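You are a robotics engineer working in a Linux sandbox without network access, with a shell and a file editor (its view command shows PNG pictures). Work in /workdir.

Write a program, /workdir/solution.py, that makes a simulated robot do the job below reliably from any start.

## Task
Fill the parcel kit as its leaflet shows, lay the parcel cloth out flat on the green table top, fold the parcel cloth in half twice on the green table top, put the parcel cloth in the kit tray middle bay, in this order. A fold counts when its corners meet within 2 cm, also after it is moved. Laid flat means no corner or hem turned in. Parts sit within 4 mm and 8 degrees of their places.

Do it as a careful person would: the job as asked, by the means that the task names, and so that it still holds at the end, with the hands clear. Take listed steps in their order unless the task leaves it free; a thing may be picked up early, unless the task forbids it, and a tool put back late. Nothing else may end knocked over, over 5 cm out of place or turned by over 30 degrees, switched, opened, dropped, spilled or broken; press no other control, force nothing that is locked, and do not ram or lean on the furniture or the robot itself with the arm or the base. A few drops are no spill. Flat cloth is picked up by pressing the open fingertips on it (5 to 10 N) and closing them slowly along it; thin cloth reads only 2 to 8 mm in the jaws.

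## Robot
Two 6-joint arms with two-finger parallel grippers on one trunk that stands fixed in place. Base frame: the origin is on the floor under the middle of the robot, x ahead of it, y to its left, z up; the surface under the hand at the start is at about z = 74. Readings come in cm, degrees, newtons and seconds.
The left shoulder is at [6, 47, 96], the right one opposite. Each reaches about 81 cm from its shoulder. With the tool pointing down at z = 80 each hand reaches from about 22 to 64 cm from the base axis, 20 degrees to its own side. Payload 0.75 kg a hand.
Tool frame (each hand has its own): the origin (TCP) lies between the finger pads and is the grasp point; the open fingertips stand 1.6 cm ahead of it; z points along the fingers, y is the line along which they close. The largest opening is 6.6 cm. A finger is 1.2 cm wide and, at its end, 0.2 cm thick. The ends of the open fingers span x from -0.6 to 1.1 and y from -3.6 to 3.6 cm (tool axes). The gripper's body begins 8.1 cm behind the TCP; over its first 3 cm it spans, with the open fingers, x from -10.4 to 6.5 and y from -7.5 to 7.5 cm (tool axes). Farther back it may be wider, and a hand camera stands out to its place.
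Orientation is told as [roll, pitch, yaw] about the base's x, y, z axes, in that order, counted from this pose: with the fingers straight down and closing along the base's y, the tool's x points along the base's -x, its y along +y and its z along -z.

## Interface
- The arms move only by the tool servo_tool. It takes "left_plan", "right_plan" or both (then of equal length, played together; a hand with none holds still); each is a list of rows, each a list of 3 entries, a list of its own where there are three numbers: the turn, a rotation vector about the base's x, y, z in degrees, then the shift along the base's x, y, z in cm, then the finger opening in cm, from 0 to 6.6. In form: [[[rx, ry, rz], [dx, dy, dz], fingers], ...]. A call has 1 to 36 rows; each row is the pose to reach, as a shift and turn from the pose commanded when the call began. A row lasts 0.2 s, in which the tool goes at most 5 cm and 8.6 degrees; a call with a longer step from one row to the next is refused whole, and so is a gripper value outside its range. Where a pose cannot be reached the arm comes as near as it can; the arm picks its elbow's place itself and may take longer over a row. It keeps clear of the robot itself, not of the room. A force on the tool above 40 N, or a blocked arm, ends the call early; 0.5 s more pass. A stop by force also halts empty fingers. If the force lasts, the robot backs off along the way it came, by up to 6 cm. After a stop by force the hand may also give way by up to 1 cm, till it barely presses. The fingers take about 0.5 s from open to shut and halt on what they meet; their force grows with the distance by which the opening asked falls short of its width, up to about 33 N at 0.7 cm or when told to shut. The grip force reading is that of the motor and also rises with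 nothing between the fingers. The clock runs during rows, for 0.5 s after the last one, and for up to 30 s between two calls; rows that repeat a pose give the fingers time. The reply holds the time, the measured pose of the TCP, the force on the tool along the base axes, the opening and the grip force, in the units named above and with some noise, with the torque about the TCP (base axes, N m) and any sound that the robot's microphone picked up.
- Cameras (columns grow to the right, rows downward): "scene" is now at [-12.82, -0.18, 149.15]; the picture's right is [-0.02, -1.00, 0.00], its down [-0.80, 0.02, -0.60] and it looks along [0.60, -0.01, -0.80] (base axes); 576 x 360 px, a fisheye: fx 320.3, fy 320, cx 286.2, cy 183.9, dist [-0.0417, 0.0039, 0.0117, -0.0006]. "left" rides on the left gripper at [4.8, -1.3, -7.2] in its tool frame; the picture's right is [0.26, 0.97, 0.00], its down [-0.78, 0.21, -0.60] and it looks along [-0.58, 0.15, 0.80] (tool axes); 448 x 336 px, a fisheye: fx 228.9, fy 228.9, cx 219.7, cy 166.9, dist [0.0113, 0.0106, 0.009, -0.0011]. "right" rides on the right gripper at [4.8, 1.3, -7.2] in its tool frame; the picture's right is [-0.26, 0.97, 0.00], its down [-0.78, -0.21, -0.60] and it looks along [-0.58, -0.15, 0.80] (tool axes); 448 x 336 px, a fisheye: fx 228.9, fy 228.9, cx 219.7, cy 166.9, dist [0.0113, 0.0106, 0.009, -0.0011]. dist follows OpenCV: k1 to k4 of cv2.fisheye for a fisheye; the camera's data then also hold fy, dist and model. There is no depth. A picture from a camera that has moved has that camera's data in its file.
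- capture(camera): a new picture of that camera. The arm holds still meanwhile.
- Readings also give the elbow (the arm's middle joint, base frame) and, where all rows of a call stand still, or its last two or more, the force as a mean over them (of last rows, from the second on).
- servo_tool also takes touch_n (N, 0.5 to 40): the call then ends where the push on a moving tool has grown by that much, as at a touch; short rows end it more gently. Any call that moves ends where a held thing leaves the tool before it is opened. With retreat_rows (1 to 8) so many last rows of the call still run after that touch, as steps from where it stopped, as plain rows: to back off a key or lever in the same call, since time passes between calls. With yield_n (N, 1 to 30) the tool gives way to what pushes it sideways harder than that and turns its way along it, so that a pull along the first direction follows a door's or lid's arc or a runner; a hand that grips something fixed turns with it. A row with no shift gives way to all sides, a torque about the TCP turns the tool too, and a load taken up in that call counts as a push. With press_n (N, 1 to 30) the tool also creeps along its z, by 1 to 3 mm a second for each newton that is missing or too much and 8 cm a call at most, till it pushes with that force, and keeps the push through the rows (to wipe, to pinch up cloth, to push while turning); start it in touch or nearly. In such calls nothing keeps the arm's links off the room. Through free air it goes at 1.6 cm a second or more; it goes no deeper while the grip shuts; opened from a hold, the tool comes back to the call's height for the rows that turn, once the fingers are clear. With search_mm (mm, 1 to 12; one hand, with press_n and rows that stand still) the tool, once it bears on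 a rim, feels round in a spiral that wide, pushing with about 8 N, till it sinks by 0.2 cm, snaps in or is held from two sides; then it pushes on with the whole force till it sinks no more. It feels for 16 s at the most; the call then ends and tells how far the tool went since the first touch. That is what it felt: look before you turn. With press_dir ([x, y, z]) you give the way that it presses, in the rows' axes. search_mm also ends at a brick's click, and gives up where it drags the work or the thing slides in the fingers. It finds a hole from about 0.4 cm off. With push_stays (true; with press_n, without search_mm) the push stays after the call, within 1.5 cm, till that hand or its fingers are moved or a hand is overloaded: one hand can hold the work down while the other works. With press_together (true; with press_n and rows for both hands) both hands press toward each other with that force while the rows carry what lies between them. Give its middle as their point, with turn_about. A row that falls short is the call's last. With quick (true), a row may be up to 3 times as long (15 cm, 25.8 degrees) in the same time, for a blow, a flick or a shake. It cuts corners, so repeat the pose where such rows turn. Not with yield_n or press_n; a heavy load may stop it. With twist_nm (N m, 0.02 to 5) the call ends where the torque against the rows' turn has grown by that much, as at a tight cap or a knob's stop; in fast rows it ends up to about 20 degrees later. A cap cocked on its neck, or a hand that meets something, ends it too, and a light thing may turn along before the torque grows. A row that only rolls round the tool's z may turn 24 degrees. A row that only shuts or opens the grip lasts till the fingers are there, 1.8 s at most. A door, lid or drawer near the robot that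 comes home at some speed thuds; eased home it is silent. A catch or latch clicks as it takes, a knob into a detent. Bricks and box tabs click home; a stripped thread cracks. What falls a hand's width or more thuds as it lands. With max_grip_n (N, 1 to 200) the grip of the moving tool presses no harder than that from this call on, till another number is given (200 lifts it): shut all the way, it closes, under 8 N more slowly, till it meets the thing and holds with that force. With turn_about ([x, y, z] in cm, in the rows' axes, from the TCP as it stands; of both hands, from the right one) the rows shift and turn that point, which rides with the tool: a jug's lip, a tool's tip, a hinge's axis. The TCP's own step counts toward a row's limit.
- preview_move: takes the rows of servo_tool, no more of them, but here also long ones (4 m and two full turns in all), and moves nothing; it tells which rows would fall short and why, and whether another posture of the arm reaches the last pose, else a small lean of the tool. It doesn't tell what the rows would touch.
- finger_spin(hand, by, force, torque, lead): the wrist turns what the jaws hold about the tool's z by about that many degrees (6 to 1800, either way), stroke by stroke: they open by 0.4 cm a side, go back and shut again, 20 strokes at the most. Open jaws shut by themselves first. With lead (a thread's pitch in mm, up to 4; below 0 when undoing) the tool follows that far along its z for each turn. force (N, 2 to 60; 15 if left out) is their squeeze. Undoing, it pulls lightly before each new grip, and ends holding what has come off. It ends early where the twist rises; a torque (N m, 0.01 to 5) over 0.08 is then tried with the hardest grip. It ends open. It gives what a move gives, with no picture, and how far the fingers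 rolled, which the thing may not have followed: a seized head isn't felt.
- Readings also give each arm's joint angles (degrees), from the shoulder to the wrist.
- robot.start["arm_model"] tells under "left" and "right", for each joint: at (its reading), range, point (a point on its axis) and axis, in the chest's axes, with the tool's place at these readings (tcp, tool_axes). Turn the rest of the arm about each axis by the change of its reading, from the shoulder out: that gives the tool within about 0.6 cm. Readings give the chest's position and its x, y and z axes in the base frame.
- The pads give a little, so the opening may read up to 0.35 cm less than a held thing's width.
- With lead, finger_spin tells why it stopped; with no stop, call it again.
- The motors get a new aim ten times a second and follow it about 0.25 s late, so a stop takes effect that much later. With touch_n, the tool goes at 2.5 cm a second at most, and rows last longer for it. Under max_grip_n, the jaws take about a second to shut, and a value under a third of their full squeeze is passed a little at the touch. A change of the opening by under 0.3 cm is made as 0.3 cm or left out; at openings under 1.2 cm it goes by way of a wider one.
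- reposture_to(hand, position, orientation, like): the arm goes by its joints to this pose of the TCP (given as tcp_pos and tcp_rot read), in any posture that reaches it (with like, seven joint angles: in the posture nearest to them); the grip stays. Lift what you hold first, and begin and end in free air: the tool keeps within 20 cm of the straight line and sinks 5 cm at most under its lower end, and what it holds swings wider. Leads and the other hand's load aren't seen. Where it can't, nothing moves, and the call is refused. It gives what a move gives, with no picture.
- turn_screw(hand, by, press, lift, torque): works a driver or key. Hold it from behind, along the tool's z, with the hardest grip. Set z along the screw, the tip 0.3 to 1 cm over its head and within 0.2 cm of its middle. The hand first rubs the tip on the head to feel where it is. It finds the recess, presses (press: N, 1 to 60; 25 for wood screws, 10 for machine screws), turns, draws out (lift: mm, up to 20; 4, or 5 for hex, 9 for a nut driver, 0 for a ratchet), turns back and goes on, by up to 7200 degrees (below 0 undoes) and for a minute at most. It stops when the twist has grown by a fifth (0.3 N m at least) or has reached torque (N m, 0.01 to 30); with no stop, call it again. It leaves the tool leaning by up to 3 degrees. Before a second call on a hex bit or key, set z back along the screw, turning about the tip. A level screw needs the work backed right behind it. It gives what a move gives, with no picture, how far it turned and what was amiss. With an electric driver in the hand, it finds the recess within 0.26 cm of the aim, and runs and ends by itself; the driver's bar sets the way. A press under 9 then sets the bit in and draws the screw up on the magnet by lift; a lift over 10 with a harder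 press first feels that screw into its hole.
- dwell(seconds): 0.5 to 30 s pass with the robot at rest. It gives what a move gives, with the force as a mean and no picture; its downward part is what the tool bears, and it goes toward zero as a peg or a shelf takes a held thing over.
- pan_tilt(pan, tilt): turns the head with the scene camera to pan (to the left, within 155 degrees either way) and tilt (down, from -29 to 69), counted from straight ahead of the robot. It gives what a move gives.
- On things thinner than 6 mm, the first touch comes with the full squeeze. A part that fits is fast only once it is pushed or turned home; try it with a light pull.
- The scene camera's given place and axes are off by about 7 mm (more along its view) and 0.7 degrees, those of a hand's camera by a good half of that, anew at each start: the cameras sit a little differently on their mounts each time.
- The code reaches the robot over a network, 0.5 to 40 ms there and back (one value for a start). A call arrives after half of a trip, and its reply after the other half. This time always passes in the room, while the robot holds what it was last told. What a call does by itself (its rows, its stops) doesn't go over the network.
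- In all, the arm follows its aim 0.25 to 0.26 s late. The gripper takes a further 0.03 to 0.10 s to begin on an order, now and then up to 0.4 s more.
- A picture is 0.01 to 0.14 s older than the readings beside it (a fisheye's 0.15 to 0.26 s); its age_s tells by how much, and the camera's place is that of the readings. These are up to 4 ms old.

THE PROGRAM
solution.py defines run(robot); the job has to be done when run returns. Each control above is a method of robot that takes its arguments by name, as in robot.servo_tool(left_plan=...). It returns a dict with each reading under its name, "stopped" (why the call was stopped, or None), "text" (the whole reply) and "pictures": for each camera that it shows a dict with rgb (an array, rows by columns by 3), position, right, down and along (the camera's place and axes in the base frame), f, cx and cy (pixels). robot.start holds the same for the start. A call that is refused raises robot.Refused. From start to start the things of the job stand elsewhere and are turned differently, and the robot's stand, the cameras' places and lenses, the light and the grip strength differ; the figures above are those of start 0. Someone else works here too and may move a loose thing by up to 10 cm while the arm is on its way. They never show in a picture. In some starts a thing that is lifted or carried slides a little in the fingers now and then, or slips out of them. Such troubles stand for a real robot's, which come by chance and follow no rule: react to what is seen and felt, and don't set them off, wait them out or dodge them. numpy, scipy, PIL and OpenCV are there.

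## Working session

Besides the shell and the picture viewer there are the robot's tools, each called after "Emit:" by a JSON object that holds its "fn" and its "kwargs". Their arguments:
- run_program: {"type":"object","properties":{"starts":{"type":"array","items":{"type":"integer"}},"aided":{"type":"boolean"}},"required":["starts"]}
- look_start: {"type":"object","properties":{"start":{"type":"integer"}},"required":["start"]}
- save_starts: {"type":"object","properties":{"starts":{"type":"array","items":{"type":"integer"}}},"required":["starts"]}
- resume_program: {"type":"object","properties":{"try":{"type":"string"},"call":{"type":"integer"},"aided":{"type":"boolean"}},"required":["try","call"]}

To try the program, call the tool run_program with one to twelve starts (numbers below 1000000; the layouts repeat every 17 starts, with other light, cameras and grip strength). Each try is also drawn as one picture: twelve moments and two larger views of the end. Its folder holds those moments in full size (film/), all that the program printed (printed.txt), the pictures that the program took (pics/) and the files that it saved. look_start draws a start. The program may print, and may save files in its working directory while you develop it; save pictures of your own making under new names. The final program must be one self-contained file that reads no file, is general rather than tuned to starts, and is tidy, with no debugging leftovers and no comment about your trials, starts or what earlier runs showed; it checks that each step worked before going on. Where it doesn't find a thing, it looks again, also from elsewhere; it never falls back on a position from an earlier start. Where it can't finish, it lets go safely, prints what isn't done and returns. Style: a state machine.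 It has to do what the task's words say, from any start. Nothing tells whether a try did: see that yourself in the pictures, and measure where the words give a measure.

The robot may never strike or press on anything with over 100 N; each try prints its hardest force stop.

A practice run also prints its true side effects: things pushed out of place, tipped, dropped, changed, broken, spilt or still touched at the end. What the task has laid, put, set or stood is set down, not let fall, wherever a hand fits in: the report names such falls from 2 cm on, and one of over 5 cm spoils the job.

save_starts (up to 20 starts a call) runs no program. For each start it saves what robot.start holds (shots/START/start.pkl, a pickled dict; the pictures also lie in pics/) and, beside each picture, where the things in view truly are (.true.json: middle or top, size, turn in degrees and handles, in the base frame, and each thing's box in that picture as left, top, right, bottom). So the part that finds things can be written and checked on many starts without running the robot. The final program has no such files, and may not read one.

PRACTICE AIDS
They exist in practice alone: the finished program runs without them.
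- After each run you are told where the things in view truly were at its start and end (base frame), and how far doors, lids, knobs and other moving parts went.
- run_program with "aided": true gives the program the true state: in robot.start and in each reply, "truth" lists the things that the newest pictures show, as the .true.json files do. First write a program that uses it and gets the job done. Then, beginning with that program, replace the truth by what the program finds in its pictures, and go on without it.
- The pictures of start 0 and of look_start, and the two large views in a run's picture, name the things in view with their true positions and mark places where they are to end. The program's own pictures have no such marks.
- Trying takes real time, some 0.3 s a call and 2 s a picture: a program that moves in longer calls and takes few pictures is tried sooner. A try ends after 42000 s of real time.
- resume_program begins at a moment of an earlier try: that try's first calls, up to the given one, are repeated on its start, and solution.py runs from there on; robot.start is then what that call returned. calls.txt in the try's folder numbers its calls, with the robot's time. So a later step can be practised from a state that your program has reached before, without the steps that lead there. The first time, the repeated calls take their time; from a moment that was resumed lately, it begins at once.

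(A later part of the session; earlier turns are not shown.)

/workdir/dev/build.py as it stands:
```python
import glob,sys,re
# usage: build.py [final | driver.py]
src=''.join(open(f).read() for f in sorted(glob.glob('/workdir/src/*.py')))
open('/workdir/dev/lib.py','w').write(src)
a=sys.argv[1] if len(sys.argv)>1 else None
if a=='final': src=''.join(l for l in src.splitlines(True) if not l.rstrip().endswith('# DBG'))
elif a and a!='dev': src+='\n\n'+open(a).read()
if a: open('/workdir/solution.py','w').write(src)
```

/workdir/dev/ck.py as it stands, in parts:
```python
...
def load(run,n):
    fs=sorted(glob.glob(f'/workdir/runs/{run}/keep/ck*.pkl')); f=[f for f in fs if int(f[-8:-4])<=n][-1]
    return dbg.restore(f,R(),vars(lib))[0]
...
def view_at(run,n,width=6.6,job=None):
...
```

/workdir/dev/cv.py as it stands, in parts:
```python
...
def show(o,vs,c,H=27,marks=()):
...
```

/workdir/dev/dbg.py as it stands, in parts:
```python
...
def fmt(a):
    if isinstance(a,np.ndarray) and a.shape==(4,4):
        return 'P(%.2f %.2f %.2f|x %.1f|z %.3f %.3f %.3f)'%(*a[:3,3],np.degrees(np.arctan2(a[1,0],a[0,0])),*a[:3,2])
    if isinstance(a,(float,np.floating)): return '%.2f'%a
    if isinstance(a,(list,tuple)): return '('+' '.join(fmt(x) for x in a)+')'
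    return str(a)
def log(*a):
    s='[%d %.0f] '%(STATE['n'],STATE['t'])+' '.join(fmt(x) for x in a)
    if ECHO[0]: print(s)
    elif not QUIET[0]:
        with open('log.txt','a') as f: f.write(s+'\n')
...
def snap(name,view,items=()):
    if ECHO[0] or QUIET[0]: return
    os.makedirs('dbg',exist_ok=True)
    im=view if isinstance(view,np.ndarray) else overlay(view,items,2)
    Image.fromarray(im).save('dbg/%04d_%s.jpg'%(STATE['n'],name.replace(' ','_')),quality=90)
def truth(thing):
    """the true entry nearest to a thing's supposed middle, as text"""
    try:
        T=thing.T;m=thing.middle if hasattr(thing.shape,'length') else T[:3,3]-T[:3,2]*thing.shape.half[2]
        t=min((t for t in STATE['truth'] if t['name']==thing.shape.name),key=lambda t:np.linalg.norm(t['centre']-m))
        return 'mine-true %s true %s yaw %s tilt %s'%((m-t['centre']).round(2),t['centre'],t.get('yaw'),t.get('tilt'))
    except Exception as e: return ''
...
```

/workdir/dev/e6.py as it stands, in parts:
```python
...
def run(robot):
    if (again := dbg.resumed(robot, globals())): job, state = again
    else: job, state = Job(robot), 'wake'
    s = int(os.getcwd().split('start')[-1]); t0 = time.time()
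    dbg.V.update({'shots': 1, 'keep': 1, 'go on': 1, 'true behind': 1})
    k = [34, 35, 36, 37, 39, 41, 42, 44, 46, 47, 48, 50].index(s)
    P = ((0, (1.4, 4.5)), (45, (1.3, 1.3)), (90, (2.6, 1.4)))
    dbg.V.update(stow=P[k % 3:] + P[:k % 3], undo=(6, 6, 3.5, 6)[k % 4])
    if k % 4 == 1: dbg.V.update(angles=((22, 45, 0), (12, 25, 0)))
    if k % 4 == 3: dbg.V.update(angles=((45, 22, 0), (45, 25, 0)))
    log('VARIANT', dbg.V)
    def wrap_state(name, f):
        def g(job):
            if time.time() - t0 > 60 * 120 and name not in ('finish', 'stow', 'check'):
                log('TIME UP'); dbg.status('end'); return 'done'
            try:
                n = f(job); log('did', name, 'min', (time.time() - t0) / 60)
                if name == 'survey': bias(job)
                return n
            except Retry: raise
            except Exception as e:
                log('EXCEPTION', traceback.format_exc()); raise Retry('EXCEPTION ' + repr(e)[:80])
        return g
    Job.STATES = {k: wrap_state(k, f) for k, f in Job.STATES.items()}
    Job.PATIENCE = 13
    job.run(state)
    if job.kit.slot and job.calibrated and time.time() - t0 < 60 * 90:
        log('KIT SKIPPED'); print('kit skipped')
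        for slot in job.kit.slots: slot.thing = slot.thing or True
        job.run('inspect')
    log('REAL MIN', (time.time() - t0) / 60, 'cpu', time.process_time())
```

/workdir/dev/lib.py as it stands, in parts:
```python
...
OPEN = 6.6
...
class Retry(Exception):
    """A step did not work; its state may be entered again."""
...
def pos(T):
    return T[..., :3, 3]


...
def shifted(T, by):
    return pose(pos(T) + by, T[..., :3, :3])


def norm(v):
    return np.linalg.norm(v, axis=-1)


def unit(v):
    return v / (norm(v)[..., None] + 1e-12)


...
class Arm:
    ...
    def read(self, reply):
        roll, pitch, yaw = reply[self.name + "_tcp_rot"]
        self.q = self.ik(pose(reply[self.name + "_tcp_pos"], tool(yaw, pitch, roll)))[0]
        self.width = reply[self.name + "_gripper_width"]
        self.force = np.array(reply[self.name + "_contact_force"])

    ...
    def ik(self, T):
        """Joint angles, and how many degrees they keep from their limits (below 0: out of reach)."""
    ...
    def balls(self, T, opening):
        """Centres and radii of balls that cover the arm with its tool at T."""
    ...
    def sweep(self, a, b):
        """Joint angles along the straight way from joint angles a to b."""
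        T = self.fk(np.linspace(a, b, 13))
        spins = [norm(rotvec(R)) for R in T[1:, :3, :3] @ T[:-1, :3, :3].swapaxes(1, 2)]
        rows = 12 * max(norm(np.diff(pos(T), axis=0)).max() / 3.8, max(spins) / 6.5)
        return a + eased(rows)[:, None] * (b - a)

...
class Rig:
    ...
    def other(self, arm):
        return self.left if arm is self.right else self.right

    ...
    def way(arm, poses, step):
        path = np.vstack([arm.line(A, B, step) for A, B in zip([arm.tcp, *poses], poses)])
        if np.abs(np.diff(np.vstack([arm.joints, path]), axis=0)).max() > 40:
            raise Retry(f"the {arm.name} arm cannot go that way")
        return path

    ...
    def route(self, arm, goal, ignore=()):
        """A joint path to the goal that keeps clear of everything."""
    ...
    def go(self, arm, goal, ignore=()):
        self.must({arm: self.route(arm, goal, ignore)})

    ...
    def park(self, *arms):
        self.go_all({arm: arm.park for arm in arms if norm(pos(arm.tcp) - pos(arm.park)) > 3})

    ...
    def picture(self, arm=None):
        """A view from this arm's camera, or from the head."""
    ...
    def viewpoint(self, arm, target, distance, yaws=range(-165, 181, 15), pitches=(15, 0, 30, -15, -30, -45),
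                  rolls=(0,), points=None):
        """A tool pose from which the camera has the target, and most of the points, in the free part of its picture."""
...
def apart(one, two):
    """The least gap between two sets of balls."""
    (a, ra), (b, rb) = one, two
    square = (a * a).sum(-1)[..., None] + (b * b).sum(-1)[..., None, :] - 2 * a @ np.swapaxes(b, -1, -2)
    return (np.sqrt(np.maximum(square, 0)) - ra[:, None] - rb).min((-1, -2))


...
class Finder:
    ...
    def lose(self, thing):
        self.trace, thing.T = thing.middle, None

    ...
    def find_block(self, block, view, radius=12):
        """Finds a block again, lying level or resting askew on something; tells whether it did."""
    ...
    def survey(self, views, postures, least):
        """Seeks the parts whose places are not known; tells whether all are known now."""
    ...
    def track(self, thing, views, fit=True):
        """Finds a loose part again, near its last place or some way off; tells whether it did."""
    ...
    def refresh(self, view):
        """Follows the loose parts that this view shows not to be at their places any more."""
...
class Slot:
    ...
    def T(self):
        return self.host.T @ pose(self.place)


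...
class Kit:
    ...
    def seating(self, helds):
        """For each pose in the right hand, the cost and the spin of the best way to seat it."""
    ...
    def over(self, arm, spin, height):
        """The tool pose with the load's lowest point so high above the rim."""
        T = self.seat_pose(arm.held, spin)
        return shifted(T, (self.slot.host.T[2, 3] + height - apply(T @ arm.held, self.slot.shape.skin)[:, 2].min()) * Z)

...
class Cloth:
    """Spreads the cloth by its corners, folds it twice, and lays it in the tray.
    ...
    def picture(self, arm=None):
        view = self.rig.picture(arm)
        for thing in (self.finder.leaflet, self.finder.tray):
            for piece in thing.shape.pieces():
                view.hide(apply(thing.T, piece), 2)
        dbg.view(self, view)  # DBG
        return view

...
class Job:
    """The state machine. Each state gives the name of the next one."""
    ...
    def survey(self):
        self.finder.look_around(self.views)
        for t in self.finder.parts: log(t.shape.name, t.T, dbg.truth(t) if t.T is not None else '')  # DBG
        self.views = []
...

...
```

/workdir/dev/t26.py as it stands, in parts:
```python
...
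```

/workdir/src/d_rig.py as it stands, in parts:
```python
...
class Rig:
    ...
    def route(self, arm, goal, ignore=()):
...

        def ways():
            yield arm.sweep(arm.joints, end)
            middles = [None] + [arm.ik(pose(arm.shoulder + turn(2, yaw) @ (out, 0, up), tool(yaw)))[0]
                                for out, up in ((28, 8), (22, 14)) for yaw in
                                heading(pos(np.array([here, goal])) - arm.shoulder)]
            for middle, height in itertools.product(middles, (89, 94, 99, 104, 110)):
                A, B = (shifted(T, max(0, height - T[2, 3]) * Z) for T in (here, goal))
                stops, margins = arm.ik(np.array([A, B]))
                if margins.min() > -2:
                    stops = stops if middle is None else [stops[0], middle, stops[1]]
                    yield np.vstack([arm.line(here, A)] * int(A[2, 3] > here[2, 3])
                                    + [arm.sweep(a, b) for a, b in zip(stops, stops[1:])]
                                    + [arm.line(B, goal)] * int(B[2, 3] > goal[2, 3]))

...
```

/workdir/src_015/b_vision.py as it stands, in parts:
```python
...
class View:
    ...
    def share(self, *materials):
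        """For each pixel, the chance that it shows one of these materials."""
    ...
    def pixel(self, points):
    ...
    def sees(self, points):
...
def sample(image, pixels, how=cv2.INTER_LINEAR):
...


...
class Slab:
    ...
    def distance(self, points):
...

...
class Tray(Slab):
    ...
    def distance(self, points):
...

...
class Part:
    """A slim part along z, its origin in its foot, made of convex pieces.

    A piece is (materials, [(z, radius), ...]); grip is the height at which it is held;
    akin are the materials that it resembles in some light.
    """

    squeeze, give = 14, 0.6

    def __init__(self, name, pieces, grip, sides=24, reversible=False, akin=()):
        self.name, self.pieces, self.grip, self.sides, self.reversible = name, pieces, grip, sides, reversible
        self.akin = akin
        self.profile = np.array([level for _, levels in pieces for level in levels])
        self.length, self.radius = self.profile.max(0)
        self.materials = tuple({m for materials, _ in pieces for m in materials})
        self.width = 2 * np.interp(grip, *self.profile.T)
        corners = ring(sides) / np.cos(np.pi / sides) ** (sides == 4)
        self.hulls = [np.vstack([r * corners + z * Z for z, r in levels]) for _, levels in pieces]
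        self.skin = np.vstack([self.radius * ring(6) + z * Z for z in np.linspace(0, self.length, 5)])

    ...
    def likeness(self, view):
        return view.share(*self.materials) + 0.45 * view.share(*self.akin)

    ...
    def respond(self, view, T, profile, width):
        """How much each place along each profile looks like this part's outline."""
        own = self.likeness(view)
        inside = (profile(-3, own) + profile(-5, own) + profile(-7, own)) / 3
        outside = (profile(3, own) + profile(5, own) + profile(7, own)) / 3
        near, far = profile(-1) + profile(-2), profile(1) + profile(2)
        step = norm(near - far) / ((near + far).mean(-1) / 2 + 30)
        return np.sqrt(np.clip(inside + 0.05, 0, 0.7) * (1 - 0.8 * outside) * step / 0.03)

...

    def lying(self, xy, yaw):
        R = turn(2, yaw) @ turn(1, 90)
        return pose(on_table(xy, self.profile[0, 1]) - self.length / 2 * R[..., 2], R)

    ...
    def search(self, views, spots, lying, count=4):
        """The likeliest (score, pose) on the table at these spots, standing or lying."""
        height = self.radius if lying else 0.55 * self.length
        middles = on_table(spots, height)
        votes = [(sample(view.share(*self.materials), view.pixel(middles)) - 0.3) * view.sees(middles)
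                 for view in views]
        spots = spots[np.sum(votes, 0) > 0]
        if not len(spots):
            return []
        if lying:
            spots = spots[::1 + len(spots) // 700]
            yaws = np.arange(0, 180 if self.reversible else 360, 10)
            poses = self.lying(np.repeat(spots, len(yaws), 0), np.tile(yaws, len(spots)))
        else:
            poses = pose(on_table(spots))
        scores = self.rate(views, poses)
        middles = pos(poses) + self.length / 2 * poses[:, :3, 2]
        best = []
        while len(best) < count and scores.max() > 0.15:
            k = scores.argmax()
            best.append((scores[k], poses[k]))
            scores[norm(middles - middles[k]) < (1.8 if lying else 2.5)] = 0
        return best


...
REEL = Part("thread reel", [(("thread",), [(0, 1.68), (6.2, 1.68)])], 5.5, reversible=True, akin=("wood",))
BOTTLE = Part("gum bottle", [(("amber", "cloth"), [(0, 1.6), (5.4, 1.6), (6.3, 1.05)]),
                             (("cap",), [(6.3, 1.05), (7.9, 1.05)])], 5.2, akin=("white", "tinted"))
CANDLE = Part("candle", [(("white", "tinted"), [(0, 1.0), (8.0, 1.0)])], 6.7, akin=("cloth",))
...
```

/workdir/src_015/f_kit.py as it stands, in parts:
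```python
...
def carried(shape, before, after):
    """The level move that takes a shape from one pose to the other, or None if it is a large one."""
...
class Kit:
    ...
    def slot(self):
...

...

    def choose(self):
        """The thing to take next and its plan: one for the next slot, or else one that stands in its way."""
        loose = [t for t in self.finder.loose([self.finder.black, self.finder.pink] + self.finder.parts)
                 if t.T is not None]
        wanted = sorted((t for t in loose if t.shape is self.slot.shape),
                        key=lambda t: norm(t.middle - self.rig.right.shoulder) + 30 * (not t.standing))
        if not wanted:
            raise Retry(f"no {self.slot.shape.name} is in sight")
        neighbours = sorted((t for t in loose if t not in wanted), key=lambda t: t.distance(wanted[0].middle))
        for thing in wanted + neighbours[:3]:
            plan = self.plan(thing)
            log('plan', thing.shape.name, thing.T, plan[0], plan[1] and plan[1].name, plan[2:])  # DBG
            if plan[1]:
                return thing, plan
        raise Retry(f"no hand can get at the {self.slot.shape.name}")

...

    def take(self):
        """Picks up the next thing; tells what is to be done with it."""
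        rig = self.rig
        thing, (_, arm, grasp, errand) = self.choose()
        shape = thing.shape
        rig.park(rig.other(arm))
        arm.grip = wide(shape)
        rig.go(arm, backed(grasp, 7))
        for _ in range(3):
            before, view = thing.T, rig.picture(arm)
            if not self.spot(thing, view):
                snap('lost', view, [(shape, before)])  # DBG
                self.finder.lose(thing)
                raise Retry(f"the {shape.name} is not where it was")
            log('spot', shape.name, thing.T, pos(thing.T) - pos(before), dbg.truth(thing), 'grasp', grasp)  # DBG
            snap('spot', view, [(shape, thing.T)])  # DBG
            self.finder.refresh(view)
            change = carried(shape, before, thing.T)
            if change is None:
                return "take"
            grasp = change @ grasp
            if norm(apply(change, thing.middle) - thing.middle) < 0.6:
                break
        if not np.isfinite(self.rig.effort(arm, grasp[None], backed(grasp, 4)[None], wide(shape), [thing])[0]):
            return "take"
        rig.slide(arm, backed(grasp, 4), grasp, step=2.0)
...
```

```bash
cd /workdir && python3 - <<'E'
p='src/b_vision.py'; s=open(p).read()
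s=s.replace("""    akin are the materials that it resembles in some light.
""","""    akin are the materials that it resembles in some light, and label those that its first piece may show.
""")
s=s.replace("reversible=False, akin=()):","reversible=False, akin=(), label=()):").replace("        self.akin = akin\n","        self.akin, self.label = akin, label\n")
s=s.replace("return view.share(*self.materials) + 0.45 * view.share(*self.akin)","return view.share(*self.materials, *self.label) + 0.45 * view.share(*self.akin)")
old=s[s.index("        own = self.likeness(view)\n        points = np.array([p for _, p in inner])"):s.index("    def lying(self, xy, yaw):")]
new='''        points, outer = np.array([p for _, p in inner]), np.array(outer)
        pixels, seen, seen_outside, values = view.pixel(points), view.sees(points), view.sees(outer), []
        for label, own in {(): view.share(*self.materials), self.label: self.likeness(view)}.items():
            inside = sample(own, pixels)
            for k, (materials, _) in enumerate(self.pieces if len(self.pieces) > 1 else ()):
                rows = [m == materials for m, _ in inner]
                inside[rows] = (inside[rows] + sample(view.share(*materials, *label * (k == 0)), pixels[rows])) / 2
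            outside = (sample(own, view.pixel(outer)) * seen_outside).sum(0) / np.maximum(seen_outside.sum(0), 1)
            values.append((inside * seen).sum(0) / np.maximum(seen.sum(0), 1) - outside)
        return np.max(values, 0), np.minimum(seen.mean(0), seen_outside.mean(0)) ** 2

'''
s=s.replace(old,new)
s=s.replace("votes = [(sample(view.share(*self.materials), view.pixel(middles))","votes = [(sample(view.share(*self.materials, *self.label), view.pixel(middles))")
s=s.replace('''[(("amber", "cloth"), [(0, 1.6)''','''[(("amber",), [(0, 1.6)''').replace('''(7.9, 1.05)])], 5.2, akin=("white", "tinted"))''','''(7.9, 1.05)])], 5.2, akin=("white", "tinted"), label=("cloth",))''')
open(p,'w').write(s)

p='src/f_kit.py'; s=open(p).read()
old=s[s.index("    def choose(self):"):s.index("    def take(self):")]
new='''    def options(self):
        """The things for the next slot, then the same after a closer look, then those that stand in their way."""
        rig, finder = self.rig, self.finder
        loose = [t for t in finder.loose([finder.black, finder.pink] + finder.parts) if t.T is not None]
        wanted = sorted((t for t in loose if t.shape is self.slot.shape),
                        key=lambda t: norm(t.middle - rig.right.shoulder) + 30 * (not t.standing))
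        if not wanted:
            raise Retry(f"no {self.slot.shape.name} is in sight")
        yield from wanted
        for thing in wanted:
            arm = min(rig.arms, key=lambda arm: norm(arm.shoulder - thing.middle))
            goal = rig.viewpoint(arm, thing.middle, 24, pitches=(-15, 0, -30, 15, -45))
            if goal is not None:
                rig.park(rig.other(arm))
                arm.grip = OPEN
                rig.go(arm, goal)
                self.spot(arm, thing)
                yield thing
        yield from sorted((t for t in loose if t not in wanted), key=lambda t: t.distance(wanted[0].middle))[:3]

    def choose(self):
        """The thing to take next, and its plan."""
        for thing in self.options():
            plan = self.plan(thing)
            log('plan', thing.shape.name, thing.T, plan[0], plan[1] and plan[1].name, plan[2:])  # DBG
            if plan[1]:
                return thing, plan
        raise Retry(f"no hand can get at the {self.slot.shape.name}")

    # ------------------------------------------------------------ taking

    def spot(self, arm, thing):
        """Measures with this hand's camera where a thing on the table is now."""
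        finder, view = self.finder, self.rig.picture(arm)
        before = thing.T  # DBG
        if not (finder.track(thing, [view]) if isinstance(thing.shape, Part) else finder.find_block(thing, view)):
            snap('lost', view, [(thing.shape, before)])  # DBG
            finder.lose(thing)
            raise Retry(f"the {thing.shape.name} is not where it was")
        log('spot', thing.shape.name, thing.T, pos(thing.T) - pos(before), dbg.truth(thing)); snap('spot', view, [(thing.shape, thing.T)])  # DBG
        finder.refresh(view)

'''
s=s.replace(old,new)
old=s[s.index("            before, view = thing.T, rig.picture(arm)"):s.index("            change = carried(shape, before, thing.T)")]
s=s.replace(old,"            before = thing.T\n            self.spot(arm, thing)\n")
open(p,'w').write(s)
E
grep -n "\.spot(" src/*.py; python3 dev/build.py; python3 - <<'E'
import sys; sys.path.insert(0,'/workdir/dev')
from ck import *
job,v=view_at('015_start48',188); F=job.finder
t=[t for t in F.parts if t.shape is BOTTLE and t.T is None]; print(len(t))
L=[]; lib.log=lambda *a: print(dbg.fmt(a)[:400])
BOTTLE.label,BOTTLE.akin
print(F.survey([v],(False,True),0.42), [dbg.fmt(x.T) for x in t])
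E
grep -n "RETRY" -B7 runs/015_start50/log.txt | head -10 | cut -c1-260; grep -n "RETRY" -B5 runs/015_start37/log.txt | head -7 | cut -c1-260
```

```text
src/f_kit.py:221:                self.spot(arm, thing)
src/f_kit.py:257:            self.spot(arm, thing)
1
(survey ((gum bottle 0.76 (40.20 -11.80)) (gum bottle 0.69 (38.10 -11.60)) (gum bottle 0.51 (43.90 -12.70)) (gum bottle 0.37 (37.50 -11.30)) (gum bottle 0.37 (42.30 -11.80)) (gum bottle 0.35 (47.30 -15.80)) (gum bottle 0.33 (42.00 -15.80)) (gum bottle 0.30 (39.30 2.20))))
True ['P(39.78 -11.71 74.00|x -0.0|z -0.000 -0.000 1.000)']
233-[205 385] learn: outlier right [-0.02  0.41 -1.14  0.03  0.6  -0.12]
234-[206 387] grip candle 1.89 2.00 [-1.4 -4.2  0.6]
235-[208 388] inspect candle ((40 0.69 0.91 [ 0.03  0.06 -0.04] [-0.59  0.32  0.16]) (42 0.74 0.95 [ 0.03  0.07 -0.28] [-0.19 -1.62  0.05]))
236-[208 388]    held False mine-true [ 0.35  0.34 -0.17] true [39.1, 7.5, 81.4] yaw -85.0 tilt 1
237-[208 388] did take min 28.96
238-[208 388] STATE seat CHECKPOINT 208 23.49 7.98 388.50
239-[208 388] route: tight -3.25 [3.17 3.  ] P(39.68 8.18 84.43|x -119.8|z 0.115 0.211 -0.971) P(48.21 -55.41 88.61|x 164.9|z 0.256 -0.080 -0.963)
240:[208 388] RETRY no free way for the right arm
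281-[260 494] STATE take CHECKPOINT 260 23.38 -60.57 493.90
282-[260 494] plan wax stick P(26.70 -5.57 74.81|x 72.4|z 0.574 0.819 0.000) 1.26 left (P(30.85 0.35 75.97|x -125.1|z -0.196 -0.280 -0.940) set down)
283-[263 506] track wax stick 0.78 ((0.74 (26.20 -5.50) 0.00))
284-[263 506] spot wax stick P(26.64 -5.57 74.80|x -30.5|z 0.578 0.816 0.000) [-0.06 -0.   -0.01] mine-true [-0.05 -0.2   0.  ] true [29.3, -1.7, 74.8] yaw -125.0 tilt 90 grasp P(30.85 0.35 75.97|x -125.1|z -0.196 -0.280 -0.940)
285-[265 510] grip wax stick 0.00 1.60 [-3.8  6.1  2.1]
286:[267 515] RETRY the fingers shut to 0.0 cm, not on the wax stick
--
```

```bash
cd /workdir && python3 - <<'E'
s=open('dev/e6.py').read()
a=s.index("    k = [34, 35"); b=s.index("    log('VARIANT'")
s=s[:a]+'''    k = s - 51
    dbg.V.update(stow=((40, 15, 70), (15, 40, 70), (70, 40, 15))[k % 3], **{'plain stow': k % 4 == 1, 'corner opening': (4.2, 4.7)[k % 2]})
    dbg.V.update(angles=(((45, 25, 0), (45, 25, 0), (25, 45, 0), (0, 25, 45))[k % 4], ((0, 20), (20, 0))[k // 6]))
    dbg.V.update(openings=((4.4, 5.5), (4.0, 5.0), (4.8, 5.8))[k % 3], skim=(0.38, 0.38, 0.28, 0.5)[k // 3], heel=(0.026, 0.0, 0.045, 0.026)[(k + k // 4) % 4])
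    if k in (2, 5, 8, 11): dbg.V.update(single=(6, 5, 7, 6)[k // 3]); Cloth.BACKS = (X, Y)
'''+s[b:]
s=s.replace("    Job.PATIENCE = 13\n","    Job.PATIENCE = {'kit': 20, 'cloth': 16}\n").replace("60 * 120","60 * 125")
open('dev/e7.py','w').write(s)
E
python3 dev/build.py dev/e7.py && cp -r src src_016 && timeout 280 python3 dev/t23.py "[10]" 2>&1 | tail -5; timeout 250 python3 dev/t22.py "[1,2]" heap again 2>&1 | tail; timeout 100 python3 dev/t26.py 2>&1 | tail -5
```

```text
10 ['take 1', 'pass on 0', 'seat 1', 'take 1', 'pass on 0', 'seat 1', 'take 0', 'RETRY no free way for the right arm'] ['([ 0 -7  0] 1.39 15.73)', '([ 4 -7  0] 1.54 17.43)'] t 131.70000000000002
== 1 front 22.0 board 59.6 wall -27.4
the cloth is not flat yet: it measures 24.1 by 16.5 cm
spread>inspect 2cpu 39s [('(36.80 -1.00 23.30 26.10 0 0)', [0, 4])]
spread>inspect 2cpu 34s [('(36.80 -1.00 23.30 26.10 0 0)', [0, 0])]
== 2 front 17.9 board 51.8 wall -22.4
the cloth is not flat yet: it measures 19.2 by 17.5 cm
spread>inspect 2cpu 38s [('(36.80 1.00 19.20 26.10 0 0)', [32, 32])]
spread>inspect 2cpu 34s [('(36.80 -1.00 19.20 26.10 0 0)', [0, 0])]
Traceback (most recent call last):
  File "/workdir/dev/t26.py", line 3, in <module>
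    for s in eval(sys.argv[2]):
                  ~~~~~~~~^^^
IndexError: list index out of range
```

```bash
cd /workdir && cat dev/t23.py; python3 - <<'E'
import sys; sys.path.insert(0,'/workdir/dev')
from ck import *
job=load('015_start50',208); rig=job.rig; arm=rig.right; kit=job.kit
(cost,),(spin,)=kit.seating([arm.held]); goal=kit.over(arm,spin,3.0)
print(arm.joints,arm.ik(goal))
orig=rig.clearance
def cl(a,poses,**k):
    r=orig(a,poses,**k)
    if len(poses)>4:
        i=r.argmin(); c,rad=a.balls(poses[i],2); 
        print(len(poses),r.min().round(2),dbg.fmt(poses[i]),[(t.shape and getattr(t.shape,'name','heap'),round(float((t.distance(c)-rad).min()),1)) for t in rig.things if t.T is not None and (t.distance(c)-rad).min()<3 and t is not a.load], 'other',apart((c,rad),rig.left.balls(rig.left.tcp,6)).round(1))
    return r
rig.clearance=cl
try: rig.route(arm,goal)
except Retry as e: print(e)
E
```

```text
# the kit states on the kinematic stand-in (perception stubbed)
import sys,time; sys.path.insert(0,'/workdir/dev')
import fake,dbg,lib; from lib import *
G=vars(lib); dbg.ECHO[0]=False; dbg.QUIET[0]=True; L=[]
lib.log=lambda *a: L.append(a)
for s in eval(sys.argv[1]):
    job=fake.make(G,s,False); kit=job.kit; lib.holds=lambda a,sh: True
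    real_sight,real_shows,real_spot=kit.sight_host,kit.shows,kit.spot
    def guard(f,keep):
        def g(*a):
            saved=[(t,None if t.T is None else t.T.copy()) for t in job.rig.things]
            try: f(*a)
            except Retry as e: pass
            for t,T in saved: t.T=T
            return True
        return g
    kit.sight_host=guard(real_sight,0); kit.shows=guard(real_shows,0); kit.spot=guard(real_spot,0); job.finder.refresh=lambda v:None
    def insp(arm):
        arm.load.T=arm.tcp@arm.held; v=job.rig.picture(arm); v.hide(apply(arm.load.T,arm.load.shape.skin),5); return v
    kit.inspect=insp
    st='take'; out=[]
    while job.progress<5 and len(out)<20:
        t0=time.process_time()
        try: n=job.STATES[st](job)
        except Retry as e: n='recover'; out.append('RETRY '+str(e)); break
        out.append('%s %.0f'%(st,time.process_time()-t0)); st=n
    print(s,out,[dbg.fmt(a[1:]) for a in L if a[0] in ('vantage',)],'t',job.rig.robot.t); L.clear()
[58.39 66.38 21.2   0.73 78.53 -1.9 ] (array([-10.4 ,  12.67, 109.76,  -2.81,  42.15,   6.58]), np.float64(30.24705007936827))
46 -0.25 P(49.03 -0.48 85.94|x -132.3|z 0.164 0.181 -0.970) [] other 52.4
no free way for the right arm
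```

```bash
cd /workdir && python3 - <<'E'
p='src/d_rig.py'; s=open(p).read()
s=s.replace("""        def ways():
            yield arm.sweep(arm.joints, end)
""","""        def raised(T, height):
            inward = np.arange(0, 13, 2)[:, None] * unit((arm.shoulder - pos(T)) * (1, 1, 0))
            poses = shifted(T, (max(0, height - T[2, 3]) * Z + inward) * (height > T[2, 3]))
            return poses[(arm.ik(poses)[1] > -1).argmax()]

        def ways():
            yield arm.sweep(arm.joints, end)
""")
s=s.replace("A, B = (shifted(T, max(0, height - T[2, 3]) * Z) for T in (here, goal))","A, B = raised(here, height), raised(goal, height)")
open(p,'w').write(s)
E
python3 dev/build.py dev/e7.py; python3 - <<'E'
import sys; sys.path.insert(0,'/workdir/dev')
from ck import *
job=load('015_start50',208); rig=job.rig; arm=rig.right; kit=job.kit
(cost,),(spin,)=kit.seating([arm.held]); goal=kit.over(arm,spin,3.0)
print(len(rig.route(arm,goal)))
E
sed -i "s/except Retry as e: n='recover'; out.append('RETRY '+str(e)); break/except Retry as e: n='recover'; out.append('RETRY '+str(e)+dbg.fmt(L[-3:])); break/" dev/t23.py; timeout 280 python3 dev/t23.py "[10,3,7]" 2>&1 | tail -5; head -5 dev/t26.py
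```

```text
29
10 ['take 1', 'pass on 0', 'seat 1', 'take 1', 'pass on 0', 'seat 1', 'take 0', 'seat 0', 'take 0', 'seat 0', 'take 1', 'seat 0'] ['([ 0 -7  0] 1.39 15.73)', '([ 4 -7  0] 1.54 17.43)'] t 193.50000000000009
3 ['take 1', 'pass on 0', 'seat 1', 'take 1', 'pass on 0', 'seat 1', 'take 0', 'seat 0', 'take 0', 'set down 0', 'take 0', 'seat 0', 'take 0', 'seat 0'] ['([-4  7  6] 1.12 16.81)', '([-4 -4  6] 1.66 16.99)'] t 225.70000000000013
7 ['take 1', 'pass on 0', 'seat 1', 'take 1', 'pass on 1', 'seat 1', 'take 0', 'seat 0', 'take 0', 'set down 0', 'take 0', 'seat 0', 'take 0', 'seat 0'] ['([0 4 0] 0.94 15.58)', '([0 7 0] 1.88 16.45)'] t 225.50000000000014
# fetch and put_down on the stand-in
import sys; sys.argv=[sys.argv[0],'[]']+sys.argv[1:]; exec(open('/workdir/dev/t22.py').read())
for s in eval(sys.argv[2]):
    job=fake.make(G,s); R=job.rig.robot; c=job.cloth; out=[]
    t=next(t for t in R.truth if t['name']=='parcel cloth'); P=np.array(t['corners']+t['own_corners'])[:,:2]; R.poly=cv2.convexHull(np.float32(P))[:,0]
```

```bash
cd /workdir && timeout 200 python3 dev/t26.py "[0,4]" 2>&1 | tail -5; python3 dev/build.py dev/e7.py; rm -rf src_016; cp -r src src_016; python3 -c "import ast;ast.parse(open('solution.py').read())"; tail -32 solution.py | head -16; df -h /workdir | tail -1
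```

```text
0 ['fetch>inspect 1cpu 21s', 'fetch>inspect 1cpu 25s', 'regain>inspect 0cpu 9s[[29.0, 21.0, 86.0], [29.0, -9.0, 86.0]]', 'regain>inspect 0cpu 11s[[29.0, 6.0, 86.0]]', 'regain>inspect 0cpu 11s[[29.0, 6.0, 86.0]]', 'regain>inspect 0cpu 14s[[29.0, 6.0, 86.0]]', 'regain>inspect 0cpu 6s[[29.0, 18.0, 86.0], [29.0, -7.0, 86.0]]']
the cloth is not flat yet: it measures 24.2 by 19.1 cm
the cloth is not flat yet: it measures 24.2 by 19.1 cm
the cloth is not flat yet: it measures 24.2 by 19.1 cm
4 ['fetch>inspect 1cpu 23s', 'fetch>inspect 1cpu 28s', 'regain>inspect 0cpu 9s[[29.0, 21.0, 86.0], [29.0, -9.0, 86.0]]', 'regain>inspect 0cpu 11s[[29.0, 6.0, 86.0]]', 'regain>inspect 0cpu 11s[[29.0, 6.0, 86.0]]', 'regain>inspect 0cpu 16s[[29.0, 6.0, 86.0]]', 'regain>inspect 0cpu 6s[[29.0, 19.0, 86.0], [29.0, -7.0, 86.0]]']
        R = turn(2, ang); dbg.BIAS[0] = pose(np.r_[B.mean(0), 0] - R @ np.r_[A.mean(0), 0], R); log('BIAS', len(A), ang, B.mean(0) - A.mean(0))
def run(robot):
    if (again := dbg.resumed(robot, globals())): job, state = again
    else: job, state = Job(robot), 'wake'
    s = int(os.getcwd().split('start')[-1]); t0 = time.time()
    dbg.V.update({'shots': 1, 'keep': 1, 'go on': 1, 'true behind': 1})
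    k = s - 51
    dbg.V.update(stow=((40, 15, 70), (15, 40, 70), (70, 40, 15))[k % 3], **{'plain stow': k % 4 == 1, 'corner opening': (4.2, 4.7)[k % 2]})
    dbg.V.update(angles=(((45, 25, 0), (45, 25, 0), (25, 45, 0), (0, 25, 45))[k % 4], ((0, 20), (20, 0))[k // 6]))
    dbg.V.update(openings=((4.4, 5.5), (4.0, 5.0), (4.8, 5.8))[k % 3], skim=(0.38, 0.38, 0.28, 0.5)[k // 3], heel=(0.026, 0.0, 0.045, 0.026)[(k + k // 4) % 4])
    if k in (2, 5, 8, 11): dbg.V.update(single=(6, 5, 7, 6)[k // 3]); Cloth.BACKS = (X, Y)
    log('VARIANT', dbg.V)
    def wrap_state(name, f):
        def g(job):
            if time.time() - t0 > 60 * 125 and name not in ('finish', 'stow', 'check'):
                log('TIME UP'); dbg.status('end'); return 'done'
/dev/vda        252G   11G   72G  13% /
```

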